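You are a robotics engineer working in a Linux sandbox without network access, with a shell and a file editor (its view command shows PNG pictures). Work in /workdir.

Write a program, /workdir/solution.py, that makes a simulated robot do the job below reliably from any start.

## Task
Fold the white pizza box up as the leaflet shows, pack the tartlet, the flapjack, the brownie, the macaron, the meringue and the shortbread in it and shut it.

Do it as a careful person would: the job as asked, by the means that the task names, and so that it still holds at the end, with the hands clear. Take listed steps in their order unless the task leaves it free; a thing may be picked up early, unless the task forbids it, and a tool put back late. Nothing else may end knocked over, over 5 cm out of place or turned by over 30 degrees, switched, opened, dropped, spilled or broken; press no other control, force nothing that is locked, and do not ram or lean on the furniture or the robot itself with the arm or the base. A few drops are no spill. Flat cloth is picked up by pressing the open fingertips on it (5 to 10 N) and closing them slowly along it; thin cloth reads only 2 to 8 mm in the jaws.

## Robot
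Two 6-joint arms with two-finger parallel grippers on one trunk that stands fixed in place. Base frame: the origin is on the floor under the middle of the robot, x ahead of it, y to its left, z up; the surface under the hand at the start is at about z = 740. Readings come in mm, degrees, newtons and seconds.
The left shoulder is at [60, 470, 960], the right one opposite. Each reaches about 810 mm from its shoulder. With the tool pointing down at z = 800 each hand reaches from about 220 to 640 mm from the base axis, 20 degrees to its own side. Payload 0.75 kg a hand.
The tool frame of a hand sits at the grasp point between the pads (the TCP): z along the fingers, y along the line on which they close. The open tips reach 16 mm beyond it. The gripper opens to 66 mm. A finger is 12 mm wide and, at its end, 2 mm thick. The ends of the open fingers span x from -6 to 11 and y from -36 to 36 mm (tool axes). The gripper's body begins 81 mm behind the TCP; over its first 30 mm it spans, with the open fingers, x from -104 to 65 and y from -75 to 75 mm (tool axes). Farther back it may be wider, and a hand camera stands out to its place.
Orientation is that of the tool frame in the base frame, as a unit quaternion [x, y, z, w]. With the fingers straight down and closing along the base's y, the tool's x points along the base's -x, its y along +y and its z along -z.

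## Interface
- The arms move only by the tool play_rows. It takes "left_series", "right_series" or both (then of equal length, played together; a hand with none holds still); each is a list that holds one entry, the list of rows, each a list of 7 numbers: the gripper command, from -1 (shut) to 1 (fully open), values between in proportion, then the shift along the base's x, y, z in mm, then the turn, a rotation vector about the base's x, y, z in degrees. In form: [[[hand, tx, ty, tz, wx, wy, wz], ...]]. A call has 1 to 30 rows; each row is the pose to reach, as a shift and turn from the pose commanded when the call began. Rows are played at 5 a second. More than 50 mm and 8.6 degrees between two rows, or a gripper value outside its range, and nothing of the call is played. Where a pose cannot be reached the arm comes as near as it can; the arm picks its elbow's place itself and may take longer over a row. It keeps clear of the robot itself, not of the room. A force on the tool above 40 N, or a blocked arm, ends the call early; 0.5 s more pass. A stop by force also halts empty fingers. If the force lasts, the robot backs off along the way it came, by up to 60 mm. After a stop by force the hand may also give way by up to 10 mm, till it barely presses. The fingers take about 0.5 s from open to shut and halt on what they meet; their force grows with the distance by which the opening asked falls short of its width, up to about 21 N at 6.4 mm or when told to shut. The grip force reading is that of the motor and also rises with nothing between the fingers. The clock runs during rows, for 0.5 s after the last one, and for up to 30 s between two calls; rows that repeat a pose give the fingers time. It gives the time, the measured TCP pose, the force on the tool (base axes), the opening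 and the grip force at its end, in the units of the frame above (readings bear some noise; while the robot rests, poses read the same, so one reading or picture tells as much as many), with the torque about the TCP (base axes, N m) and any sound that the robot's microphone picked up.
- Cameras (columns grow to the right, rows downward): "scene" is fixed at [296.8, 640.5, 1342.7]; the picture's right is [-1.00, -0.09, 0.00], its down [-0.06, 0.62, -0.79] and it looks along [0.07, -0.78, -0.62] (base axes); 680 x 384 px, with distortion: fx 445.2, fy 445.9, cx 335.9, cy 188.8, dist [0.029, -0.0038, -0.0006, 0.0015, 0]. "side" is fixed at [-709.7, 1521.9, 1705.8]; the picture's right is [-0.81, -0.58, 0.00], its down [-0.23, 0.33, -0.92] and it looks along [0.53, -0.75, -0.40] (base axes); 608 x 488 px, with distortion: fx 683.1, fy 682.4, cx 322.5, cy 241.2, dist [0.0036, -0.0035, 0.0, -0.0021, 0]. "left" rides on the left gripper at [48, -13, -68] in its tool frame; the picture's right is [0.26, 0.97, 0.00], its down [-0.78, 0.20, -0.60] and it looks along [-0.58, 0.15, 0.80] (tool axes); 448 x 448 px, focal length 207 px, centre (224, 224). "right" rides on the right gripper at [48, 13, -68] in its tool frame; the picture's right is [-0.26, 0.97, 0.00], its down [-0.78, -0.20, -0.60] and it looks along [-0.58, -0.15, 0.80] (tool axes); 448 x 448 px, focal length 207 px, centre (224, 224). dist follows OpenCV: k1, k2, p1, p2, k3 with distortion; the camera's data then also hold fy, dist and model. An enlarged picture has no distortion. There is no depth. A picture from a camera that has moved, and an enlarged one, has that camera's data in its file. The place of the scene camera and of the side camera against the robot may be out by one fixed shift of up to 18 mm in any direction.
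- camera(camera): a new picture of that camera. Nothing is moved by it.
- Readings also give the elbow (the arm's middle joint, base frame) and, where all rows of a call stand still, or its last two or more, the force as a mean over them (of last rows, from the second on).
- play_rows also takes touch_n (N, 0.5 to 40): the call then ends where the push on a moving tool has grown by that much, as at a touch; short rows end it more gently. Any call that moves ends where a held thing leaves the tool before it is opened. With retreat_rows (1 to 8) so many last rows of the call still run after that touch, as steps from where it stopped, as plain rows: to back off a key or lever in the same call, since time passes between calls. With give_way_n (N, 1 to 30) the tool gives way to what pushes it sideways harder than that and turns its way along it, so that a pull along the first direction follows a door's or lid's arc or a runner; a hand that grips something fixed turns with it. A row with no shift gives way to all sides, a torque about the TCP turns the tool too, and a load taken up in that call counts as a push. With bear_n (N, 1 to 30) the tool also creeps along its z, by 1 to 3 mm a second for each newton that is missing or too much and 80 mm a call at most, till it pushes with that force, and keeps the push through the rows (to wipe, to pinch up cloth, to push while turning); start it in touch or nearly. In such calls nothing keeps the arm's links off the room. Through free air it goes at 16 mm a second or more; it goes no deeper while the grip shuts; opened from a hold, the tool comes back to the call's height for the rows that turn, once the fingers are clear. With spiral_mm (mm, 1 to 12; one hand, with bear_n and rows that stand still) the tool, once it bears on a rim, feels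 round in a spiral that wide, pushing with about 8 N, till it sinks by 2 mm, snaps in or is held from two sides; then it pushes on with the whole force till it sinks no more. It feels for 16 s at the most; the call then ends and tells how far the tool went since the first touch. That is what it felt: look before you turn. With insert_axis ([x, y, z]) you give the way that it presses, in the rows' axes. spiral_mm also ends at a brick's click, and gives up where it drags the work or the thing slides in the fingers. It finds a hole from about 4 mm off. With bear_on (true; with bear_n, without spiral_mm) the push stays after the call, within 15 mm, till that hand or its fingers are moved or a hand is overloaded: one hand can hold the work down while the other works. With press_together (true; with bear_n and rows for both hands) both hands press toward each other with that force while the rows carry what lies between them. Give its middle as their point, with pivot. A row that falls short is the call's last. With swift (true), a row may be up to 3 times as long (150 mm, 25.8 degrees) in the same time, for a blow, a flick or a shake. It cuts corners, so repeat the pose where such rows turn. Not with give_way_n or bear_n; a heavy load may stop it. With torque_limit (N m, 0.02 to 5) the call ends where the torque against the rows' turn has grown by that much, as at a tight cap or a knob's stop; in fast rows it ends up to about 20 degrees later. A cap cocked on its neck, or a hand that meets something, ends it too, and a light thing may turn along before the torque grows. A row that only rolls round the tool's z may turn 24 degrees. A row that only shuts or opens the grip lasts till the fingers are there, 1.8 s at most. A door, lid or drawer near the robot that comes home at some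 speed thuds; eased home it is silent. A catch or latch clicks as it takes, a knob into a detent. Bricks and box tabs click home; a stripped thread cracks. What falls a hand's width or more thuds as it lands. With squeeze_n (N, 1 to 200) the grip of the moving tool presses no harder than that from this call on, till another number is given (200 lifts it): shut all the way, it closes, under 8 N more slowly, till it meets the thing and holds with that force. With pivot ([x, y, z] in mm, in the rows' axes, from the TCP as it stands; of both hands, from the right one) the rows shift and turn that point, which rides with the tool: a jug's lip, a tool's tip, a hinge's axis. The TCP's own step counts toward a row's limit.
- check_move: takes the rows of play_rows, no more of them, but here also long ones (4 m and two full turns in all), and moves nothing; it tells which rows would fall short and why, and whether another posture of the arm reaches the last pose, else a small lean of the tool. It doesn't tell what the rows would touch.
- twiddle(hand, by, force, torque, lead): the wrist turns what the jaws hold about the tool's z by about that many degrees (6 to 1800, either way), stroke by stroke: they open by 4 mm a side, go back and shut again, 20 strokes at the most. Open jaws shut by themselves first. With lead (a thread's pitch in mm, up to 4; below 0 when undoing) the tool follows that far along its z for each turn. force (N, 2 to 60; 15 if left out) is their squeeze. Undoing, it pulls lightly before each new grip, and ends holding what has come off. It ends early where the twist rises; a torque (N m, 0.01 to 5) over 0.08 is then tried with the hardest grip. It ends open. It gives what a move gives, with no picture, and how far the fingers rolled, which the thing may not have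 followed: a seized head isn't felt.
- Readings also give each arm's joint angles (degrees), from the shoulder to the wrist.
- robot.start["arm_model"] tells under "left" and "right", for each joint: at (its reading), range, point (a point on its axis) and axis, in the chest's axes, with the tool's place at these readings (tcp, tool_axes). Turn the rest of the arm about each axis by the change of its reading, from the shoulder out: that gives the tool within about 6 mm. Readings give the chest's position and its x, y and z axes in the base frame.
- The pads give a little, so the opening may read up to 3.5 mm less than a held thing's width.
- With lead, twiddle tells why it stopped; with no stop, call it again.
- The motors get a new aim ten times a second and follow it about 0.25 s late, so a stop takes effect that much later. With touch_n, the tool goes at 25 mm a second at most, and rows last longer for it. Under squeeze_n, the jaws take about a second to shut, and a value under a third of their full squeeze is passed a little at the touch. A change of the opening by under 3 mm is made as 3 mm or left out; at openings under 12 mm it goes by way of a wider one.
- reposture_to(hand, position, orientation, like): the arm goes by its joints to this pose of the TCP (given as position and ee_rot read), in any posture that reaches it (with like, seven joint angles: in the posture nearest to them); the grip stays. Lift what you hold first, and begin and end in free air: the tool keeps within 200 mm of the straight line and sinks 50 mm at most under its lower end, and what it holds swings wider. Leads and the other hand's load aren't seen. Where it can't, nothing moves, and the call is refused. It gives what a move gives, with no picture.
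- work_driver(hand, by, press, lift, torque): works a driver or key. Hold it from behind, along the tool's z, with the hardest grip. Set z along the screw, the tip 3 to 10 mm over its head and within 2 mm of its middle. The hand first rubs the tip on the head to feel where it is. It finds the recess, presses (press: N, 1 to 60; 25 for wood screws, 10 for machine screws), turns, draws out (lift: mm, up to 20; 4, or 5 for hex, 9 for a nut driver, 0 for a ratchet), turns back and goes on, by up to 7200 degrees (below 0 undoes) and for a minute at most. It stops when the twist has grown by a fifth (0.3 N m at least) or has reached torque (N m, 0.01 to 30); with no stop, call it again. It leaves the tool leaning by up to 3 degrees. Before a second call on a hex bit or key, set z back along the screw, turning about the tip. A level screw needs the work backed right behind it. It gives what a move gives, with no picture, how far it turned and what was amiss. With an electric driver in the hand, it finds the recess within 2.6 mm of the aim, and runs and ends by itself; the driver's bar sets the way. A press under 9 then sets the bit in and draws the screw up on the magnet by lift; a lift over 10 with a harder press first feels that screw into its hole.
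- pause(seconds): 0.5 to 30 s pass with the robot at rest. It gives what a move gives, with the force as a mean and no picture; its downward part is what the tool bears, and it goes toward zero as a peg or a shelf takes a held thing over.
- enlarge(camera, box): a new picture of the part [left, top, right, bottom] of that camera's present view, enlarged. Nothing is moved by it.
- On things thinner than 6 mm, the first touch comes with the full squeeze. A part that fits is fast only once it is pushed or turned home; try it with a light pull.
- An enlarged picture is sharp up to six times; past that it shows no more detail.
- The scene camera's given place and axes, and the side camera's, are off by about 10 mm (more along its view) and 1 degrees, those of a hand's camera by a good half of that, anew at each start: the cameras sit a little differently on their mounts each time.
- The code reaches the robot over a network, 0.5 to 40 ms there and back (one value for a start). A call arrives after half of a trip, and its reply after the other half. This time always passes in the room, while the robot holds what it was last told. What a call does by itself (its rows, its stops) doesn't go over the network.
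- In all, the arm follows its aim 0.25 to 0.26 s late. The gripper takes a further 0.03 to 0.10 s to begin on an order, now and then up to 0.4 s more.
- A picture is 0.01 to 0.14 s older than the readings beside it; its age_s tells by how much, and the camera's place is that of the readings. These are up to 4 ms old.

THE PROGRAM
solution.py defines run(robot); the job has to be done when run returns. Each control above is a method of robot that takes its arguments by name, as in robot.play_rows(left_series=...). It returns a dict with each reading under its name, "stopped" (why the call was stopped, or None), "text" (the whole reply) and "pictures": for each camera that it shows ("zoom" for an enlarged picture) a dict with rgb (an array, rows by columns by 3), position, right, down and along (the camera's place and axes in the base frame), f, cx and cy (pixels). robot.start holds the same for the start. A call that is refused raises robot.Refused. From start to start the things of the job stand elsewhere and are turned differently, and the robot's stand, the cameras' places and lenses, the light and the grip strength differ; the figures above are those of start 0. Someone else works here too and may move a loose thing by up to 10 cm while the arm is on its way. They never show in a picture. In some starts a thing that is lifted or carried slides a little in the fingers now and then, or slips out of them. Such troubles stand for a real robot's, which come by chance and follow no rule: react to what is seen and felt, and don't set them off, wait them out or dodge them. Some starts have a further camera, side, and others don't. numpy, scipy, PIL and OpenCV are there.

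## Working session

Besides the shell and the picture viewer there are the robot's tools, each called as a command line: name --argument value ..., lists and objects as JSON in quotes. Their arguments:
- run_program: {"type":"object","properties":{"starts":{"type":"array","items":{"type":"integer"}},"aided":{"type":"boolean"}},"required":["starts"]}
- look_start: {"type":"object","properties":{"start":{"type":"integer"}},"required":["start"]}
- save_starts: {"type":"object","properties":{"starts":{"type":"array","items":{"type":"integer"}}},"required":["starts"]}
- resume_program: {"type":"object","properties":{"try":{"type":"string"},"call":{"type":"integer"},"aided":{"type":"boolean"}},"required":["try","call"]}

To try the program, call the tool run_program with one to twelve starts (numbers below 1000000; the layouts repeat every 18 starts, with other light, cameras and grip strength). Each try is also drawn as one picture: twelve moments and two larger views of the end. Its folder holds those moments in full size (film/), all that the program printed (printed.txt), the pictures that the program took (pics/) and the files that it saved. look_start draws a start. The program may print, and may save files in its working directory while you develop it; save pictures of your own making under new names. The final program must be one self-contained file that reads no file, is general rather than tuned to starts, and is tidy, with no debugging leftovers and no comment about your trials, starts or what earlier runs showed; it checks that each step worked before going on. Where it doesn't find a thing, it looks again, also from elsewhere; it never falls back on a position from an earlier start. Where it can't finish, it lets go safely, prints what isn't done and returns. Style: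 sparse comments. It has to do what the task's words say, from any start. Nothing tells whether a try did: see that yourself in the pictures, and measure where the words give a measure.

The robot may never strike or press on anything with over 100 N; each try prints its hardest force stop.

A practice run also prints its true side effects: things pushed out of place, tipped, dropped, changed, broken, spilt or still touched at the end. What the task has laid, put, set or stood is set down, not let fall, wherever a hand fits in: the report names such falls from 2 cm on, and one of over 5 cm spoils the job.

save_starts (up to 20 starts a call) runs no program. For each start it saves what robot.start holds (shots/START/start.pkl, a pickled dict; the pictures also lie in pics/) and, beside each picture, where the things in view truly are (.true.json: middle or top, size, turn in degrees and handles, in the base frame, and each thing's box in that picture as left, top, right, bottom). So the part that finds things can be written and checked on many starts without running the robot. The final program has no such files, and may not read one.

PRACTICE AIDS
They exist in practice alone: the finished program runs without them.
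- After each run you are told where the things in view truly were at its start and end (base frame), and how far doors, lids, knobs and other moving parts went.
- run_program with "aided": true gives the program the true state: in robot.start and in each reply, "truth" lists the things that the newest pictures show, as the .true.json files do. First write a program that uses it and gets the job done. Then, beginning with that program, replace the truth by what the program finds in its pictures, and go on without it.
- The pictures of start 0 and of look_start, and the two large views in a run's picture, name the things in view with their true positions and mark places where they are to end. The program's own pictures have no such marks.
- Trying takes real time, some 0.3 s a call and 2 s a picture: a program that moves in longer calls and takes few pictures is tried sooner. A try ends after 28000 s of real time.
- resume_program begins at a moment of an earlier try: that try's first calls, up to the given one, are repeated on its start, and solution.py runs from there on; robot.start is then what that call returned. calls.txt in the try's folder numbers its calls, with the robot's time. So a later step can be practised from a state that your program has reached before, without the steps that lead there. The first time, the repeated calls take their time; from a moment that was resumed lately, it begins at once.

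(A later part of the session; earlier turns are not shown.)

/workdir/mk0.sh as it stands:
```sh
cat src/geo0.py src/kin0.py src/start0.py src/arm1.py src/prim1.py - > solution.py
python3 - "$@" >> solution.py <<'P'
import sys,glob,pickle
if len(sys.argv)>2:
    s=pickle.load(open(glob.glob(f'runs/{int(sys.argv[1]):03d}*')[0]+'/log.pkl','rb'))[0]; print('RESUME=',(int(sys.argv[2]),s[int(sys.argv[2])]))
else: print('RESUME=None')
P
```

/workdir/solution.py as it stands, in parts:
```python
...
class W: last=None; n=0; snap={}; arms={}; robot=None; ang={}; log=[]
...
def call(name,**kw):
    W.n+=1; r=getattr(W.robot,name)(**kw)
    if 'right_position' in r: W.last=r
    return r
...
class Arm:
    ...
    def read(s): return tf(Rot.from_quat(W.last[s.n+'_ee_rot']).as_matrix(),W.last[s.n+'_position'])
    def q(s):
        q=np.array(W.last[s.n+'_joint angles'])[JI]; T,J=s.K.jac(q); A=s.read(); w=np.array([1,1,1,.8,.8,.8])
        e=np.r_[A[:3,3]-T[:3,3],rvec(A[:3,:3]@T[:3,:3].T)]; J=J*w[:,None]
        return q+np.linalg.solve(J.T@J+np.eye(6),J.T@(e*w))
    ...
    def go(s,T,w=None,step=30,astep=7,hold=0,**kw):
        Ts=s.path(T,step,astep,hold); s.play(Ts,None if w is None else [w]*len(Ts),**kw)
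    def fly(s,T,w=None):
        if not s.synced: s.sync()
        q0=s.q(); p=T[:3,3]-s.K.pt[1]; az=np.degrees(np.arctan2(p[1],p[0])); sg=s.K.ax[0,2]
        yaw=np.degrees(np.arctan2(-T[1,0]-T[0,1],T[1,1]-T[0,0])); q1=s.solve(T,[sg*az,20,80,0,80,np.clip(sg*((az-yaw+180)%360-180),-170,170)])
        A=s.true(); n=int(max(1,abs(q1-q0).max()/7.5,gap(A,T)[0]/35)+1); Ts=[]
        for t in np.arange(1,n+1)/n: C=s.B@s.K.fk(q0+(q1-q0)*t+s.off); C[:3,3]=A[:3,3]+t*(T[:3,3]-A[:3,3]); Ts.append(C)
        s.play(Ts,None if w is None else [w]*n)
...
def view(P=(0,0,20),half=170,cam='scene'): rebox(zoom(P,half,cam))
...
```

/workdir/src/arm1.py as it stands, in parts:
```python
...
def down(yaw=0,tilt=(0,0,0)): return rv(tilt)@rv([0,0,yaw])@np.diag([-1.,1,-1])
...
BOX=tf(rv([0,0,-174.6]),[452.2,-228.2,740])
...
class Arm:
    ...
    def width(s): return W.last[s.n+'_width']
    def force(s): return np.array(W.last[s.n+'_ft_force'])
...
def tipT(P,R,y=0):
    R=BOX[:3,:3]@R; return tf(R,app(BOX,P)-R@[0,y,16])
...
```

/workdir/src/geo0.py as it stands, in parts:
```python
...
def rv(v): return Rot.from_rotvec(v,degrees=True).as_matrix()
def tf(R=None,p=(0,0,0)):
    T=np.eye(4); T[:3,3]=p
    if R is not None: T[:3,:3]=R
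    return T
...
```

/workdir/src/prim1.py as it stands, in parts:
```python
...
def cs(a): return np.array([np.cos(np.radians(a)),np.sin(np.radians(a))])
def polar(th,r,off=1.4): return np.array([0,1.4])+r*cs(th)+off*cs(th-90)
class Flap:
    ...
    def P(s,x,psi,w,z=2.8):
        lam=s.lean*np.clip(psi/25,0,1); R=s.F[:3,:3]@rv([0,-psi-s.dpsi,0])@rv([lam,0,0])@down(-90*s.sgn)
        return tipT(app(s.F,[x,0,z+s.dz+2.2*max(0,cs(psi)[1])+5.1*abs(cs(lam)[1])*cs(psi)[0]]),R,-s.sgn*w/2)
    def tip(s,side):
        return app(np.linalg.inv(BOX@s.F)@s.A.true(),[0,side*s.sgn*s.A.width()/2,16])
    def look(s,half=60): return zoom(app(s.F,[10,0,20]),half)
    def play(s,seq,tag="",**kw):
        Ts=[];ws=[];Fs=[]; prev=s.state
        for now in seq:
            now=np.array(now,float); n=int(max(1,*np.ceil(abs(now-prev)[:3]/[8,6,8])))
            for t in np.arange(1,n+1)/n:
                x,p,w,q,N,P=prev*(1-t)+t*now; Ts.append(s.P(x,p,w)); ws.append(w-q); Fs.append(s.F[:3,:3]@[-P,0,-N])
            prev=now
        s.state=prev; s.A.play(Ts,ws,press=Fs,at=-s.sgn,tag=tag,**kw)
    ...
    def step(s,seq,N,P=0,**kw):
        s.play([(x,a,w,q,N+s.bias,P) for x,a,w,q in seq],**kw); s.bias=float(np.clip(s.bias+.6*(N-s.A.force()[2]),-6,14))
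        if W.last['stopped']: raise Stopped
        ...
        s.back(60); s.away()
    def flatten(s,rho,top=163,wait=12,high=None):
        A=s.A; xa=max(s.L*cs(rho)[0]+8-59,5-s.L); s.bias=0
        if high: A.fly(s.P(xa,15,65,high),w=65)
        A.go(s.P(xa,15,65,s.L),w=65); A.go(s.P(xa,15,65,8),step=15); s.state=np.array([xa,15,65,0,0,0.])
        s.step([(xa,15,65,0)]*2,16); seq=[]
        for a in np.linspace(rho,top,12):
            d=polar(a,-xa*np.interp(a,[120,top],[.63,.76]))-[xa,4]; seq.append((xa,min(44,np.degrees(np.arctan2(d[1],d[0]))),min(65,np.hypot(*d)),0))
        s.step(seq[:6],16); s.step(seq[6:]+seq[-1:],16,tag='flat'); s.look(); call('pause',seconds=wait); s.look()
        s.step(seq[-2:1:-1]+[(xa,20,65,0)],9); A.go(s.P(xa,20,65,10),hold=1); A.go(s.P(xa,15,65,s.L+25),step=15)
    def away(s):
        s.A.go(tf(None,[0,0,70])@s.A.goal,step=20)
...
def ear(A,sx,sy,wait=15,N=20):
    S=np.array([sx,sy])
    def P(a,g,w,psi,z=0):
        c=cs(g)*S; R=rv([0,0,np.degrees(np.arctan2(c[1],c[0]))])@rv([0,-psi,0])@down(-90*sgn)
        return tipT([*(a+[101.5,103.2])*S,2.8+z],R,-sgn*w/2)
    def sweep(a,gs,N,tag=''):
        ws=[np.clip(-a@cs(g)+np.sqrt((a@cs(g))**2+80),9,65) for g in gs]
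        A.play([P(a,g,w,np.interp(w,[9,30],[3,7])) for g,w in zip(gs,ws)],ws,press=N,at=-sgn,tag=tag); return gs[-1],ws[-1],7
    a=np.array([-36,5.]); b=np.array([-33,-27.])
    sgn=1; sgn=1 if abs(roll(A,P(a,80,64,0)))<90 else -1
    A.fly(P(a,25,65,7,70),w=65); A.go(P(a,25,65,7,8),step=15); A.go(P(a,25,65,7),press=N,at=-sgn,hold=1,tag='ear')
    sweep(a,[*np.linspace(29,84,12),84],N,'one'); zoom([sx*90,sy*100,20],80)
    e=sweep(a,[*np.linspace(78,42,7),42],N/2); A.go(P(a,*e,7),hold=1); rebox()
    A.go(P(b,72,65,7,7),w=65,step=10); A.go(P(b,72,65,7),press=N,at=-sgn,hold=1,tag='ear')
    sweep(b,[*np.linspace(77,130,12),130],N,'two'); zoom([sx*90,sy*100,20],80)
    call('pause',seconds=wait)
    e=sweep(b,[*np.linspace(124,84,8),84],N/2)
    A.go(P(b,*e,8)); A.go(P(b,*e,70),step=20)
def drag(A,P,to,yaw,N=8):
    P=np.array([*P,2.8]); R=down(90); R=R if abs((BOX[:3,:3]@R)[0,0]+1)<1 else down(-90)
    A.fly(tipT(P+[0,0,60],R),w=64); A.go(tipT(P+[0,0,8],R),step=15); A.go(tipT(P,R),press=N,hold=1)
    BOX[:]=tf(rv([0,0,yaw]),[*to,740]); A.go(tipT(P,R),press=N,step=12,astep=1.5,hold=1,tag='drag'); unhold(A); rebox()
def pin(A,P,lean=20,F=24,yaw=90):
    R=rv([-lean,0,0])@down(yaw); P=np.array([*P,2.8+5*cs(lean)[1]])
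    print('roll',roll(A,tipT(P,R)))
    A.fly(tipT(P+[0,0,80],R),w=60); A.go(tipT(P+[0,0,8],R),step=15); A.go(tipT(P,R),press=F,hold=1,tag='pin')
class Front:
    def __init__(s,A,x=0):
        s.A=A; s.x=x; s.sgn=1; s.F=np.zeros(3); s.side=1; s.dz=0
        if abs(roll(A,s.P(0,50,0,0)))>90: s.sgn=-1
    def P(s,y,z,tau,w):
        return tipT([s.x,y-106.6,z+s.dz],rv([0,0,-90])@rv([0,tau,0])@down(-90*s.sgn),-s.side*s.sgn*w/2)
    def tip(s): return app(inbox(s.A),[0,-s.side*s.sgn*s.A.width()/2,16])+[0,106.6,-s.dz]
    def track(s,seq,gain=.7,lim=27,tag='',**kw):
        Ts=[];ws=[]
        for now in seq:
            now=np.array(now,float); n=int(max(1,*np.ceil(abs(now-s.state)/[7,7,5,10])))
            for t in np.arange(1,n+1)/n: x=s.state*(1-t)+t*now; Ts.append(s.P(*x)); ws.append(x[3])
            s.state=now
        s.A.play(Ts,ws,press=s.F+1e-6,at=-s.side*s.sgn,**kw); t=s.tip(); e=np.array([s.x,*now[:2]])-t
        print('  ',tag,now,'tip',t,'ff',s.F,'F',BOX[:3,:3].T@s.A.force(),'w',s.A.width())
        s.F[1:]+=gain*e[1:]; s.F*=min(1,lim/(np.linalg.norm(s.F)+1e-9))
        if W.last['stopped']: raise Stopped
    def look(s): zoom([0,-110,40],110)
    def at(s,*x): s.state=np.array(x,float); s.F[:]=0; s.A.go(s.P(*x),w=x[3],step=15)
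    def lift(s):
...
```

View /workdir/v/m.png

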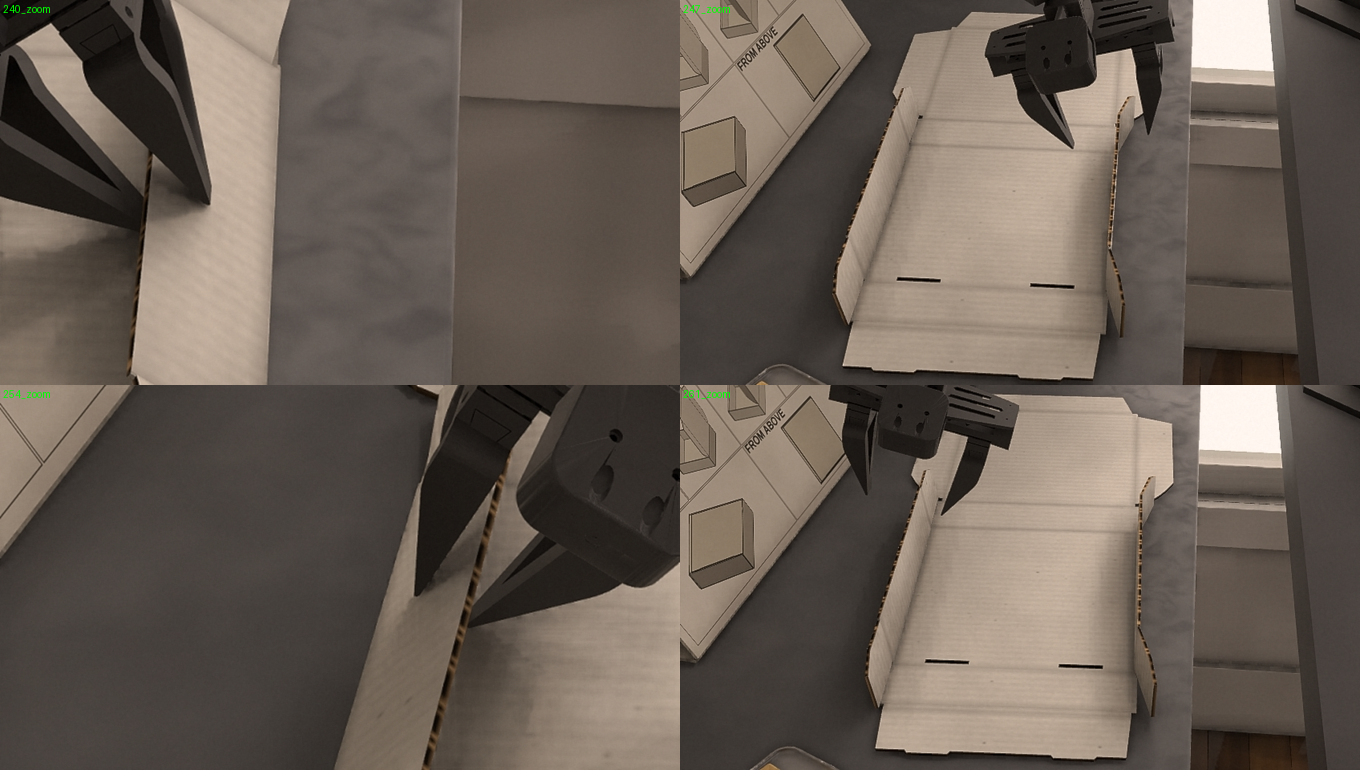

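```bash
cd /workdir; python3 - <<'E'
s=open('src/prim1.py').read()
a=s.index("    def flatten(");b=s.index("    def away(s):")
s=s[:a]+"""    def flatten(s,rho,top=150,wait=12,high=None):
        A=s.A; xa=max(s.L*cs(rho)[0]+8-59,5-s.L); s.bias=0
        if high: A.fly(s.P(xa,15,65,high),w=65)
        A.go(s.P(xa,15,65,s.L),w=65); A.go(s.P(xa,15,65,8),step=15); s.state=np.array([xa,15,65,0,0,0.])
        s.step([(xa,15,65,0)]*2,16); seq=[]
        for a in np.linspace(rho,top,10):
            d=polar(a,-xa*.66)-[xa,4]; seq.append((xa,min(44,np.degrees(np.arctan2(d[1],d[0]))),min(65,np.hypot(*d)),0))
        s.step(seq,16,tag='over'); s.look(); o=s.tip(1)[[0,2]]; psi,w=seq[-1][1:3]; w1=s.L*.4+14; Ts=[];ws=[]
        for t in np.linspace(0,1,9)[1:]:
            p=psi+(8-psi)*min(1,t*1.15); k=w+(w1-w)*min(1,t*1.3); i=o+[-3*t,(8-o[1])*t*t]-k*cs(p)
            Ts.append(s.P(i[0],p,k,i[1]-2.2*cs(p)[1])); ws.append(k)
        A.play(Ts+Ts[-1:],ws+ws[-1:],press=[[0,0,-f] for f in np.linspace(10,20,9)],at=s.sgn,tag='flat'); s.look(); call('pause',seconds=wait); s.look()
        A.play(Ts[::-1],ws[::-1],press=6,at=s.sgn); x=s.tip(-1)[0]
        s.step([(x,*q[1:]) for q in seq[-1:1:-1]]+[(x,20,65,0)],9); A.go(s.P(x,20,65,10),hold=1); A.go(s.P(x,15,65,s.L+25),step=15)
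"""+s[b:]
s=s.replace("np.sqrt((a@cs(g))**2+80),9,65)","np.sqrt((a@cs(g))**2+100),11,65)")
open('src/prim1.py','w').write(s)
E
sh mk0.sh 50 196 <<'E'
def main(R,L):
    for a in [('right side',(101.5,0),0,48.1,1),('left side',(-101.5,20),180,48.1,-1)]:
        f=Flap(R,*a); f.flatten(W.ang[a[0]],high=90); view()
    for sx,sy in ((1,-1),(-1,-1),(1,1),(-1,1)):
        print('ear',sx,sy); ear(R,sx,sy,10); view()
E
sed -i "s/tag='ear')/tag='')/g; s/,N,'one')/,N)/; s/,N,'two')/,N)/" solution.py src/prim1.py
```

```text
(no output)
```

resume_program --try "050_start0" --call 196 --aided true

```text
start 0: the program ran to its end; ended at 488 s after 98 calls; force stops 0; side effects: none; picture: runs/051_start0/film.png
truly, at the start (base frame, mm): white pizza box middle [452.0, -228.0, 741.0], turned -175.0 degrees; tartlet middle [434.0, 248.0, 753.0], turned -114.0 degrees; white pizza box inside top [452.0, -230.0, 743.0], turned -175.0 degrees; flapjack middle [395.0, 176.0, 753.0], turned -30.0 degrees; brownie middle [510.0, 208.0, 754.0], turned -123.0 degrees; macaron middle [471.0, 135.0, 754.0], turned -111.0 degrees; meringue middle [586.0, 167.0, 754.0], turned -25.0 degrees; shortbread middle [547.0, 95.0, 752.0], turned -32.0 degrees; white pizza box right front ear middle [315.0, -108.0, 741.0], turned to -0.0 degrees (shut 90.0, open 0.0); white pizza box right side middle [327.0, -240.0, 741.0], turned to 0.0 degrees (shut 90.0, open 0.0); white pizza box front wall middle [440.0, -98.0, 741.0], turned to -0.0 degrees (shut 90.0, open 0.0); small baking tray middle [490.0, 171.0, 744.0], turned -118.0 degrees; white pizza box wall top middle [437.0, -70.0, 741.0], turned to 0.0 degrees (shut 90.0, open 0.0); white pizza box inner wall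 middle [435.0, -44.0, 741.0], turned to 0.0 degrees (shut 90.0, open 0.0); white pizza box right back ear middle [339.0, -369.0, 741.0], turned to 0.0 degrees (shut 90.0, open 0.0); white pizza box left front ear middle [564.0, -84.0, 741.0], turned to -0.0 degrees (shut 90.0, open 0.0)
truly, at the end (base frame, mm): white pizza box middle [404.0, -185.0, 741.0], turned -179.0 degrees; tartlet middle [434.0, 248.0, 753.0], turned -114.0 degrees; white pizza box inside top [404.0, -187.0, 743.0], turned -179.0 degrees; flapjack middle [395.0, 176.0, 753.0], turned -30.0 degrees; brownie middle [510.0, 208.0, 754.0], turned -123.0 degrees; macaron middle [471.0, 135.0, 754.0], turned -111.0 degrees; meringue middle [586.0, 167.0, 754.0], turned -25.0 degrees; shortbread middle [547.0, 95.0, 752.0], turned -32.0 degrees; white pizza box left back ear middle [485.0, -297.0, 769.0], turned to 68.2 degrees (shut 90.0, open 0.0); white pizza box back wall middle [406.0, -316.0, 741.0], turned to 0.0 degrees (shut 90.0, open 0.0); white pizza box left side middle [508.0, -183.0, 765.0], turned to 82.4 degrees (shut 90.0, open 0.0); white pizza box right back ear middle [328.0, -299.0, 767.0], turned to 69.3 degrees (shut 90.0, open 0.0); white pizza box left lid wing middle [524.0, -443.0, 742.0], turned to 0.5 degrees (shut 90.0, open 0.0); white pizza box lid middle [408.0, -441.0, 741.0], turned to -0.0 degrees (shut 90.0, open 0.0); white pizza box right side middle [301.0, -187.0, 766.0], turned to 86.7 degrees (shut 90.0, open 0.0); white pizza box left front ear middle [480.0, -70.0, 769.0], turned to 67.8 degrees (shut 90.0, open 0.0)
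truly, parts that move: white pizza box right front ear turns from 90 (shut) to 0 (open) degrees: -0 at the start, -38.5 to 124 on the way, 72.8 at the end; white pizza box right side turns from 90 (shut) to 0 (open) degrees: 0 at the start, 0 to 150.7 on the way, 86.7 at the end; white pizza box front wall turns from 90 (shut) to 0 (open) degrees: -0 at the start, -0 to 0.3 on the way, 0.1 at the end; white pizza box wall top turns from 90 (shut) to 0 (open) degrees: 0 at the start, -0.1 to 0.2 on the way, 0.2 at the end; white pizza box inner wall turns from 90 (shut) to 0 (open) degrees: 0 at the start, 0 to 0 on the way, -0 at the end; white pizza box right back ear turns from 90 (shut) to 0 (open) degrees: 0 at the start, -39.1 to 117.8 on the way, 69.3 at the end; white pizza box left front ear turns from 90 (shut) to 0 (open) degrees: -0 at the start, -13.9 to 115.7 on the way, 67.8 at the end; white pizza box left side turns from 90 (shut) to 0 (open) degrees: 79.2 at the start, 79.2 to 142.5 on the way, 82.4 at the end
#201 r over [73  0 11] e [5.2 0.2 0.8] 1.3 F [ 2  2 16] w 23.7 5.0 
    {'right side': 141.1, 'right back ear': -13.5, 'right front ear': -13.4}
#203 r flat [68  0 11] e [ 4.5 -0.2  5.7] 0.9 F [ 6  5 28] w 35.2 5.4 
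    {'right side': 145.2, 'right back ear': -19.5, 'right front ear': -19.2}
    {'right side': 150.7, 'right back ear': -39.1, 'right front ear': -38.5}
    {'right side': 89.6, 'right back ear': -18.8, 'right front ear': -18.3}
    box [ 427.6 -182.6] -179.2 5
#216 r over [-71  22  13] e [-2.6  2.1  2.8] 0.6 F [-3 -1 14] w 25.3 5.4 
    {'left side': 137.7, 'left back ear': -2.8, 'left front ear': -2.9}
#218 r flat [-70  22  13] e [-7.4  2.   6.9] 1.5 F [-1  1 22] w 34.6 3.8 
    {'left side': 139.8, 'left back ear': -7.4, 'left front ear': -7.2}
    {'left side': 142.5, 'left back ear': -14.2, 'left front ear': -13.9}
    {'left side': 84.9, 'left back ear': -1.0, 'left front ear': -1.0, 'right side': 89.2}
    box [ 398.2 -183.2] -179.4 5
ear 1 -1
    {'right front ear': 73.3, 'right side': 91.9}
    {'right front ear': 35.8, 'right side': 89.8}
    box [ 399.7 -185.9] -178.9 4
    {'right front ear': 124.0}
    {'right front ear': 73.2, 'right side': 87.6}
    box [ 398.7 -187.6] -178.6 4
ear -1 -1
    {'left front ear': 71.1, 'left side': 89.4}
    {'left front ear': 36.6, 'left side': 85.0}
    box [ 399.7 -190.6] -178.6 4
    {'left front ear': 115.7}
    {'left front ear': 68.1, 'left side': 82.8}
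    box [ 402.7 -194.6] -179.1 4
ear 1 1
    {'right back ear': 68.0, 'right side': 92.0}
    {'right back ear': 34.5, 'right side': 90.0}
    box [ 404.3 -194.2] -179.4 5
    {'right back ear': 117.6, 'right side': 89.7}
    {'right back ear': 69.4, 'right side': 86.7}
    box [ 403.4 -190.6] 179.3 5
ear -1 1
    {'left back ear': 68.7, 'left side': 88.0}
    {'left back ear': 33.1, 'left side': 83.3}
    box [ 402.7 -187.8] -179.9 5
    {'left back ear': 115.0, 'left front ear': 67.8}
    {'left back ear': 68.2, 'left side': 82.4}
    box [ 403.6 -185.4] -179.2 5
```

```bash
cd /workdir; python3 - <<'E'
s=open('src/prim1.py').read()
s=s.replace("BOX[:]=tf(rv([0,0,yaw]),[*to,740]); A.go(tipT(P,R),press=N,step=12,astep=1.5,hold=1,tag='drag')","d=np.r_[to,740]-BOX[:3,3]; BOX[:]=tf(rv([0,0,yaw]),[*to,740]); A.go(tipT(P,R),press=BOX[:3,:3].T@(d/np.linalg.norm(d)*.45*N-[0,0,N]),step=12,astep=1.5,hold=1,tag='drag')")
s=s.replace("s.side=1; s.dz=0","s.side=1; s.dz=0; s.lean=0")
s=s.replace("rv([0,0,-90])@rv([0,tau,0])@down(-90*s.sgn),-s.side","rv([0,0,-90])@rv([0,tau,0])@rv([s.lean,0,0])@down(-90*s.sgn),-s.side")
s=s.replace("print('  ',tag,now,'tip',t,'ff',s.F,'F',BOX[:3,:3].T@s.A.force(),'w',s.A.width())","print('  ',now.astype(int),'tip',t.round().astype(int),'ff',s.F[1:].round().astype(int),'F',(BOX[:3,:3].T@s.A.force()).round().astype(int),'w',s.A.width())")
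s+='''    def over(s):
        s.at(-115,70,30,0); s.at(-108,20,30,0)
        s.F[:]=0,3,0; s.track([(-75,35,30,0),(-55,52,30,0),(-35,64,30,0),(-15,76,30,0)],0)
        s.track([(0,80,30,0),(12,80,30,14)]); s.look()
        for p in [(24,74,30,30),(34,63,30,42),(38,50,30,48),(39,44,28,48)]:
            s.track([p],.5); s.look()
'''
open('src/prim1.py','w').write(s)
E
python3 -c "
import pickle
s=pickle.load(open('runs/051_start0/log.pkl','rb'))[0]; print(sorted(s)[-3:])"
sh mk0.sh 51 294 <<'E'
def main(R,L):
    drag(R,(0,0),(365,-145),-180,14); view()
    pin(R,(0,20))
    f=Front(L,15); f.lift(); f.over()
E
```

```text
[292, 293, 294]
```

resume_program --try "051_start0" --call 294 --aided true

```text
start 0: the program ran to its end; ended at 541 s after 46 calls; force stops 0; side effects: tb box is still touched; tb box inner is still touched; picture: runs/052_start0/film.png
truly, at the start (base frame, mm): white pizza box middle [452.0, -228.0, 741.0], turned -175.0 degrees; tartlet middle [434.0, 248.0, 753.0], turned -114.0 degrees; white pizza box inside top [452.0, -230.0, 743.0], turned -175.0 degrees; flapjack middle [395.0, 176.0, 753.0], turned -30.0 degrees; brownie middle [510.0, 208.0, 754.0], turned -123.0 degrees; macaron middle [471.0, 135.0, 754.0], turned -111.0 degrees; meringue middle [586.0, 167.0, 754.0], turned -25.0 degrees; shortbread middle [547.0, 95.0, 752.0], turned -32.0 degrees; white pizza box right front ear middle [315.0, -108.0, 741.0], turned to -0.0 degrees (shut 90.0, open 0.0); white pizza box right side middle [327.0, -240.0, 741.0], turned to 0.0 degrees (shut 90.0, open 0.0); white pizza box front wall middle [440.0, -98.0, 741.0], turned to -0.0 degrees (shut 90.0, open 0.0); small baking tray middle [490.0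, 171.0, 744.0], turned -118.0 degrees; white pizza box wall top middle [437.0, -70.0, 741.0], turned to 0.0 degrees (shut 90.0, open 0.0); white pizza box inner wall middle [435.0, -44.0, 741.0], turned to 0.0 degrees (shut 90.0, open 0.0); white pizza box right back ear middle [339.0, -369.0, 741.0], turned to 0.0 degrees (shut 90.0, open 0.0); white pizza box left front ear middle [564.0, -84.0, 741.0], turned to -0.0 degrees (shut 90.0, open 0.0)
truly, at the end (base frame, mm): white pizza box middle [367.0, -145.0, 741.0], turned -178.0 degrees; tartlet middle [434.0, 248.0, 753.0], turned -114.0 degrees; white pizza box inside top [367.0, -146.0, 743.0], turned -178.0 degrees; flapjack middle [395.0, 176.0, 753.0], turned -30.0 degrees; brownie middle [510.0, 208.0, 754.0], turned -123.0 degrees; macaron middle [471.0, 135.0, 754.0], turned -111.0 degrees; meringue middle [586.0, 167.0, 754.0], turned -25.0 degrees; shortbread middle [547.0, 95.0, 752.0], turned -32.0 degrees; white pizza box wall top middle [362.0, -38.0, 791.0], turned to 63.8 degrees (shut 90.0, open 0.0); white pizza box front wall middle [362.0, -37.0, 766.0], turned to 86.5 degrees (shut 90.0, open 0.0); white pizza box inner wall middle [363.0, -61.0, 780.0], turned to 62.6 degrees (shut 90.0, open 0.0); white pizza box right front ear middle [288.0, -44.0, 767.0], turned to 89.2 degrees (shut 90.0, open 0.0); white pizza box left front ear middle [436.0, -38.0, 767.0], turned to 89.2 degrees (shut 90.0, open 0.0); white pizza box right side middle [264.0, -149.0, 766.0], turned to 86.0 degrees (shut 90.0, open 0.0); white pizza box back wall middle [372.0, -275.0, 741.0], turned to 0.1 degrees (shut 90.0, open 0.0); white pizza box left side middle [470.0, -140.0, 766.0], turned to 86.0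 degrees (shut 90.0, open 0.0)
truly, parts that move: white pizza box right front ear turns from 90 (shut) to 0 (open) degrees: -0 at the start, -38.5 to 124 on the way, 89.2 at the end; white pizza box right side turns from 90 (shut) to 0 (open) degrees: 0 at the start, 0 to 150.7 on the way, 86 at the end; white pizza box front wall turns from 90 (shut) to 0 (open) degrees: -0 at the start, -0 to 93 on the way, 86.5 at the end; white pizza box wall top turns from 90 (shut) to 0 (open) degrees: 0 at the start, -0.1 to 63.8 on the way, 63.8 at the end; white pizza box inner wall turns from 90 (shut) to 0 (open) degrees: 0 at the start, 0 to 62.8 on the way, 62.6 at the end; white pizza box right back ear turns from 90 (shut) to 0 (open) degrees: 0 at the start, -39.1 to 117.8 on the way, 69.2 at the end; white pizza box left front ear turns from 90 (shut) to 0 (open) degrees: -0 at the start, -13.9 to 115.7 on the way, 89.2 at the end; white pizza box left side turns from 90 (shut) to 0 (open) degrees: 79.2 at the start, 75.1 to 142.5 on the way, 86 at the end
#298 r drag [ 2 -1  3] e [ 1.8 -0.6  0.5] 0.3 F [-1  5 11] w 63.0 0.7 
    {}
    box [ 366.4 -144.6] -177.5 5
    {}
    box [ 366.4 -144.6] -177.5 5
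roll 131.80788186237976
#305 r pin [ 3 23  3] e [ 2.8  3.4 -1.1] 0.5 F [ 3  4 28] w 58.2 0.0 
   [-110    1   27   60] tip [  17 -112   -1] ff [ 0 -7] F [ 0 -3 10] w 59.8
   [-96   1  27  60] tip [ 14 -99   1] ff [ 4 -7] F [  4 -11   9] w 60.8
   [-94   1  27  60] tip [ 14 -99   1] ff [ 8 -5] F [  5 -18  10] w 62.1
   [-86  33  27  60] tip [ 14 -86  37] ff [9 0] F [  2 -13   2] w 61.8
    {'inner wall': 18.1, 'wall top': 25.2, 'front wall': 1.7}
   [-110    8   27   60] tip [  14 -110   10] ff [0 0] F [0 1 2] w 60.2
    {'inner wall': 5.1, 'wall top': 13.2, 'front wall': 0.9}
   [-110    1   27   60] tip [  16 -112    1] ff [ 0 -7] F [ 4 -7 14] w 60.2
   [-96   1  27  60] tip [ 14 -97   1] ff [ 4 -7] F [ 2 -5  5] w 60.2
   [-94   1  27  60] tip [ 20 -86   2] ff [ 8 -5] F [ 0 -3  0] w 60.2
   [-66   6  27  60] tip [ 17 -61   8] ff [ 6 -2] F [ 3 -6  1] w 60.5
    {'wall top': 24.9, 'inner wall': 11.6, 'front wall': 9.2}
   [-18  44  27  60] tip [ 14 -12  50] ff [5 3] F [ 2 -7 -1] w 60.8
    {'inner wall': 6.7, 'wall top': 16.6, 'front wall': 75.1, 'right front ear': 86.1, 'right side': 79.8, 'left front ear': 84.9}
   [-90  40  27  60] tip [ 16 -90  39] ff [0 0] F [-2  4 -2] w 60.2
    {'wall top': 15.0, 'left side': 75.1, 'front wall': 34.5}
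   [-15  76  30   0] tip [ 15 -13  73] ff [3 0] F [ 3 -4  0] w 0.0
   [12 80 30 14] tip [15 14 81] ff [3 0] F [ 2 -5  1] w 13.8
    {'inner wall': 9.4, 'wall top': 21.1, 'front wall': 88.7, 'right front ear': 90.6, 'right side': 78.5, 'left front ear': 92.1}
   [24 74 30 30] tip [15 28 77] ff [ 1 -1] F [ 2 -4  2] w 30.4
    {'inner wall': 14.1, 'wall top': 29.9, 'front wall': 91.8, 'right front ear': 97.7, 'left front ear': 98.8}
   [34 63 30 42] tip [15 38 68] ff [ 0 -2] F [ 2 -2  7] w 42.2
    {'inner wall': 18.4, 'wall top': 43.4, 'front wall': 93.0, 'right front ear': 104.5, 'left front ear': 104.2, 'left side': 78.2}
   [38 50 30 48] tip [15 42 58] ff [-3 -5] F [ 2 -4 13] w 47.0
    {'wall top': 51.4, 'inner wall': 27.4, 'front wall': 92.4, 'right front ear': 105.4, 'left front ear': 105.6, 'right side': 81.4, 'left side': 81.3}
   [39 44 28 48] tip [15 33 34] ff [-4 -9] F [ 2 -1  5] w 46.4
    {'wall top': 63.8, 'front wall': 86.5, 'inner wall': 62.8, 'right front ear': 89.2, 'left front ear': 89.2, 'right side': 86.0, 'left side': 86.0}
```

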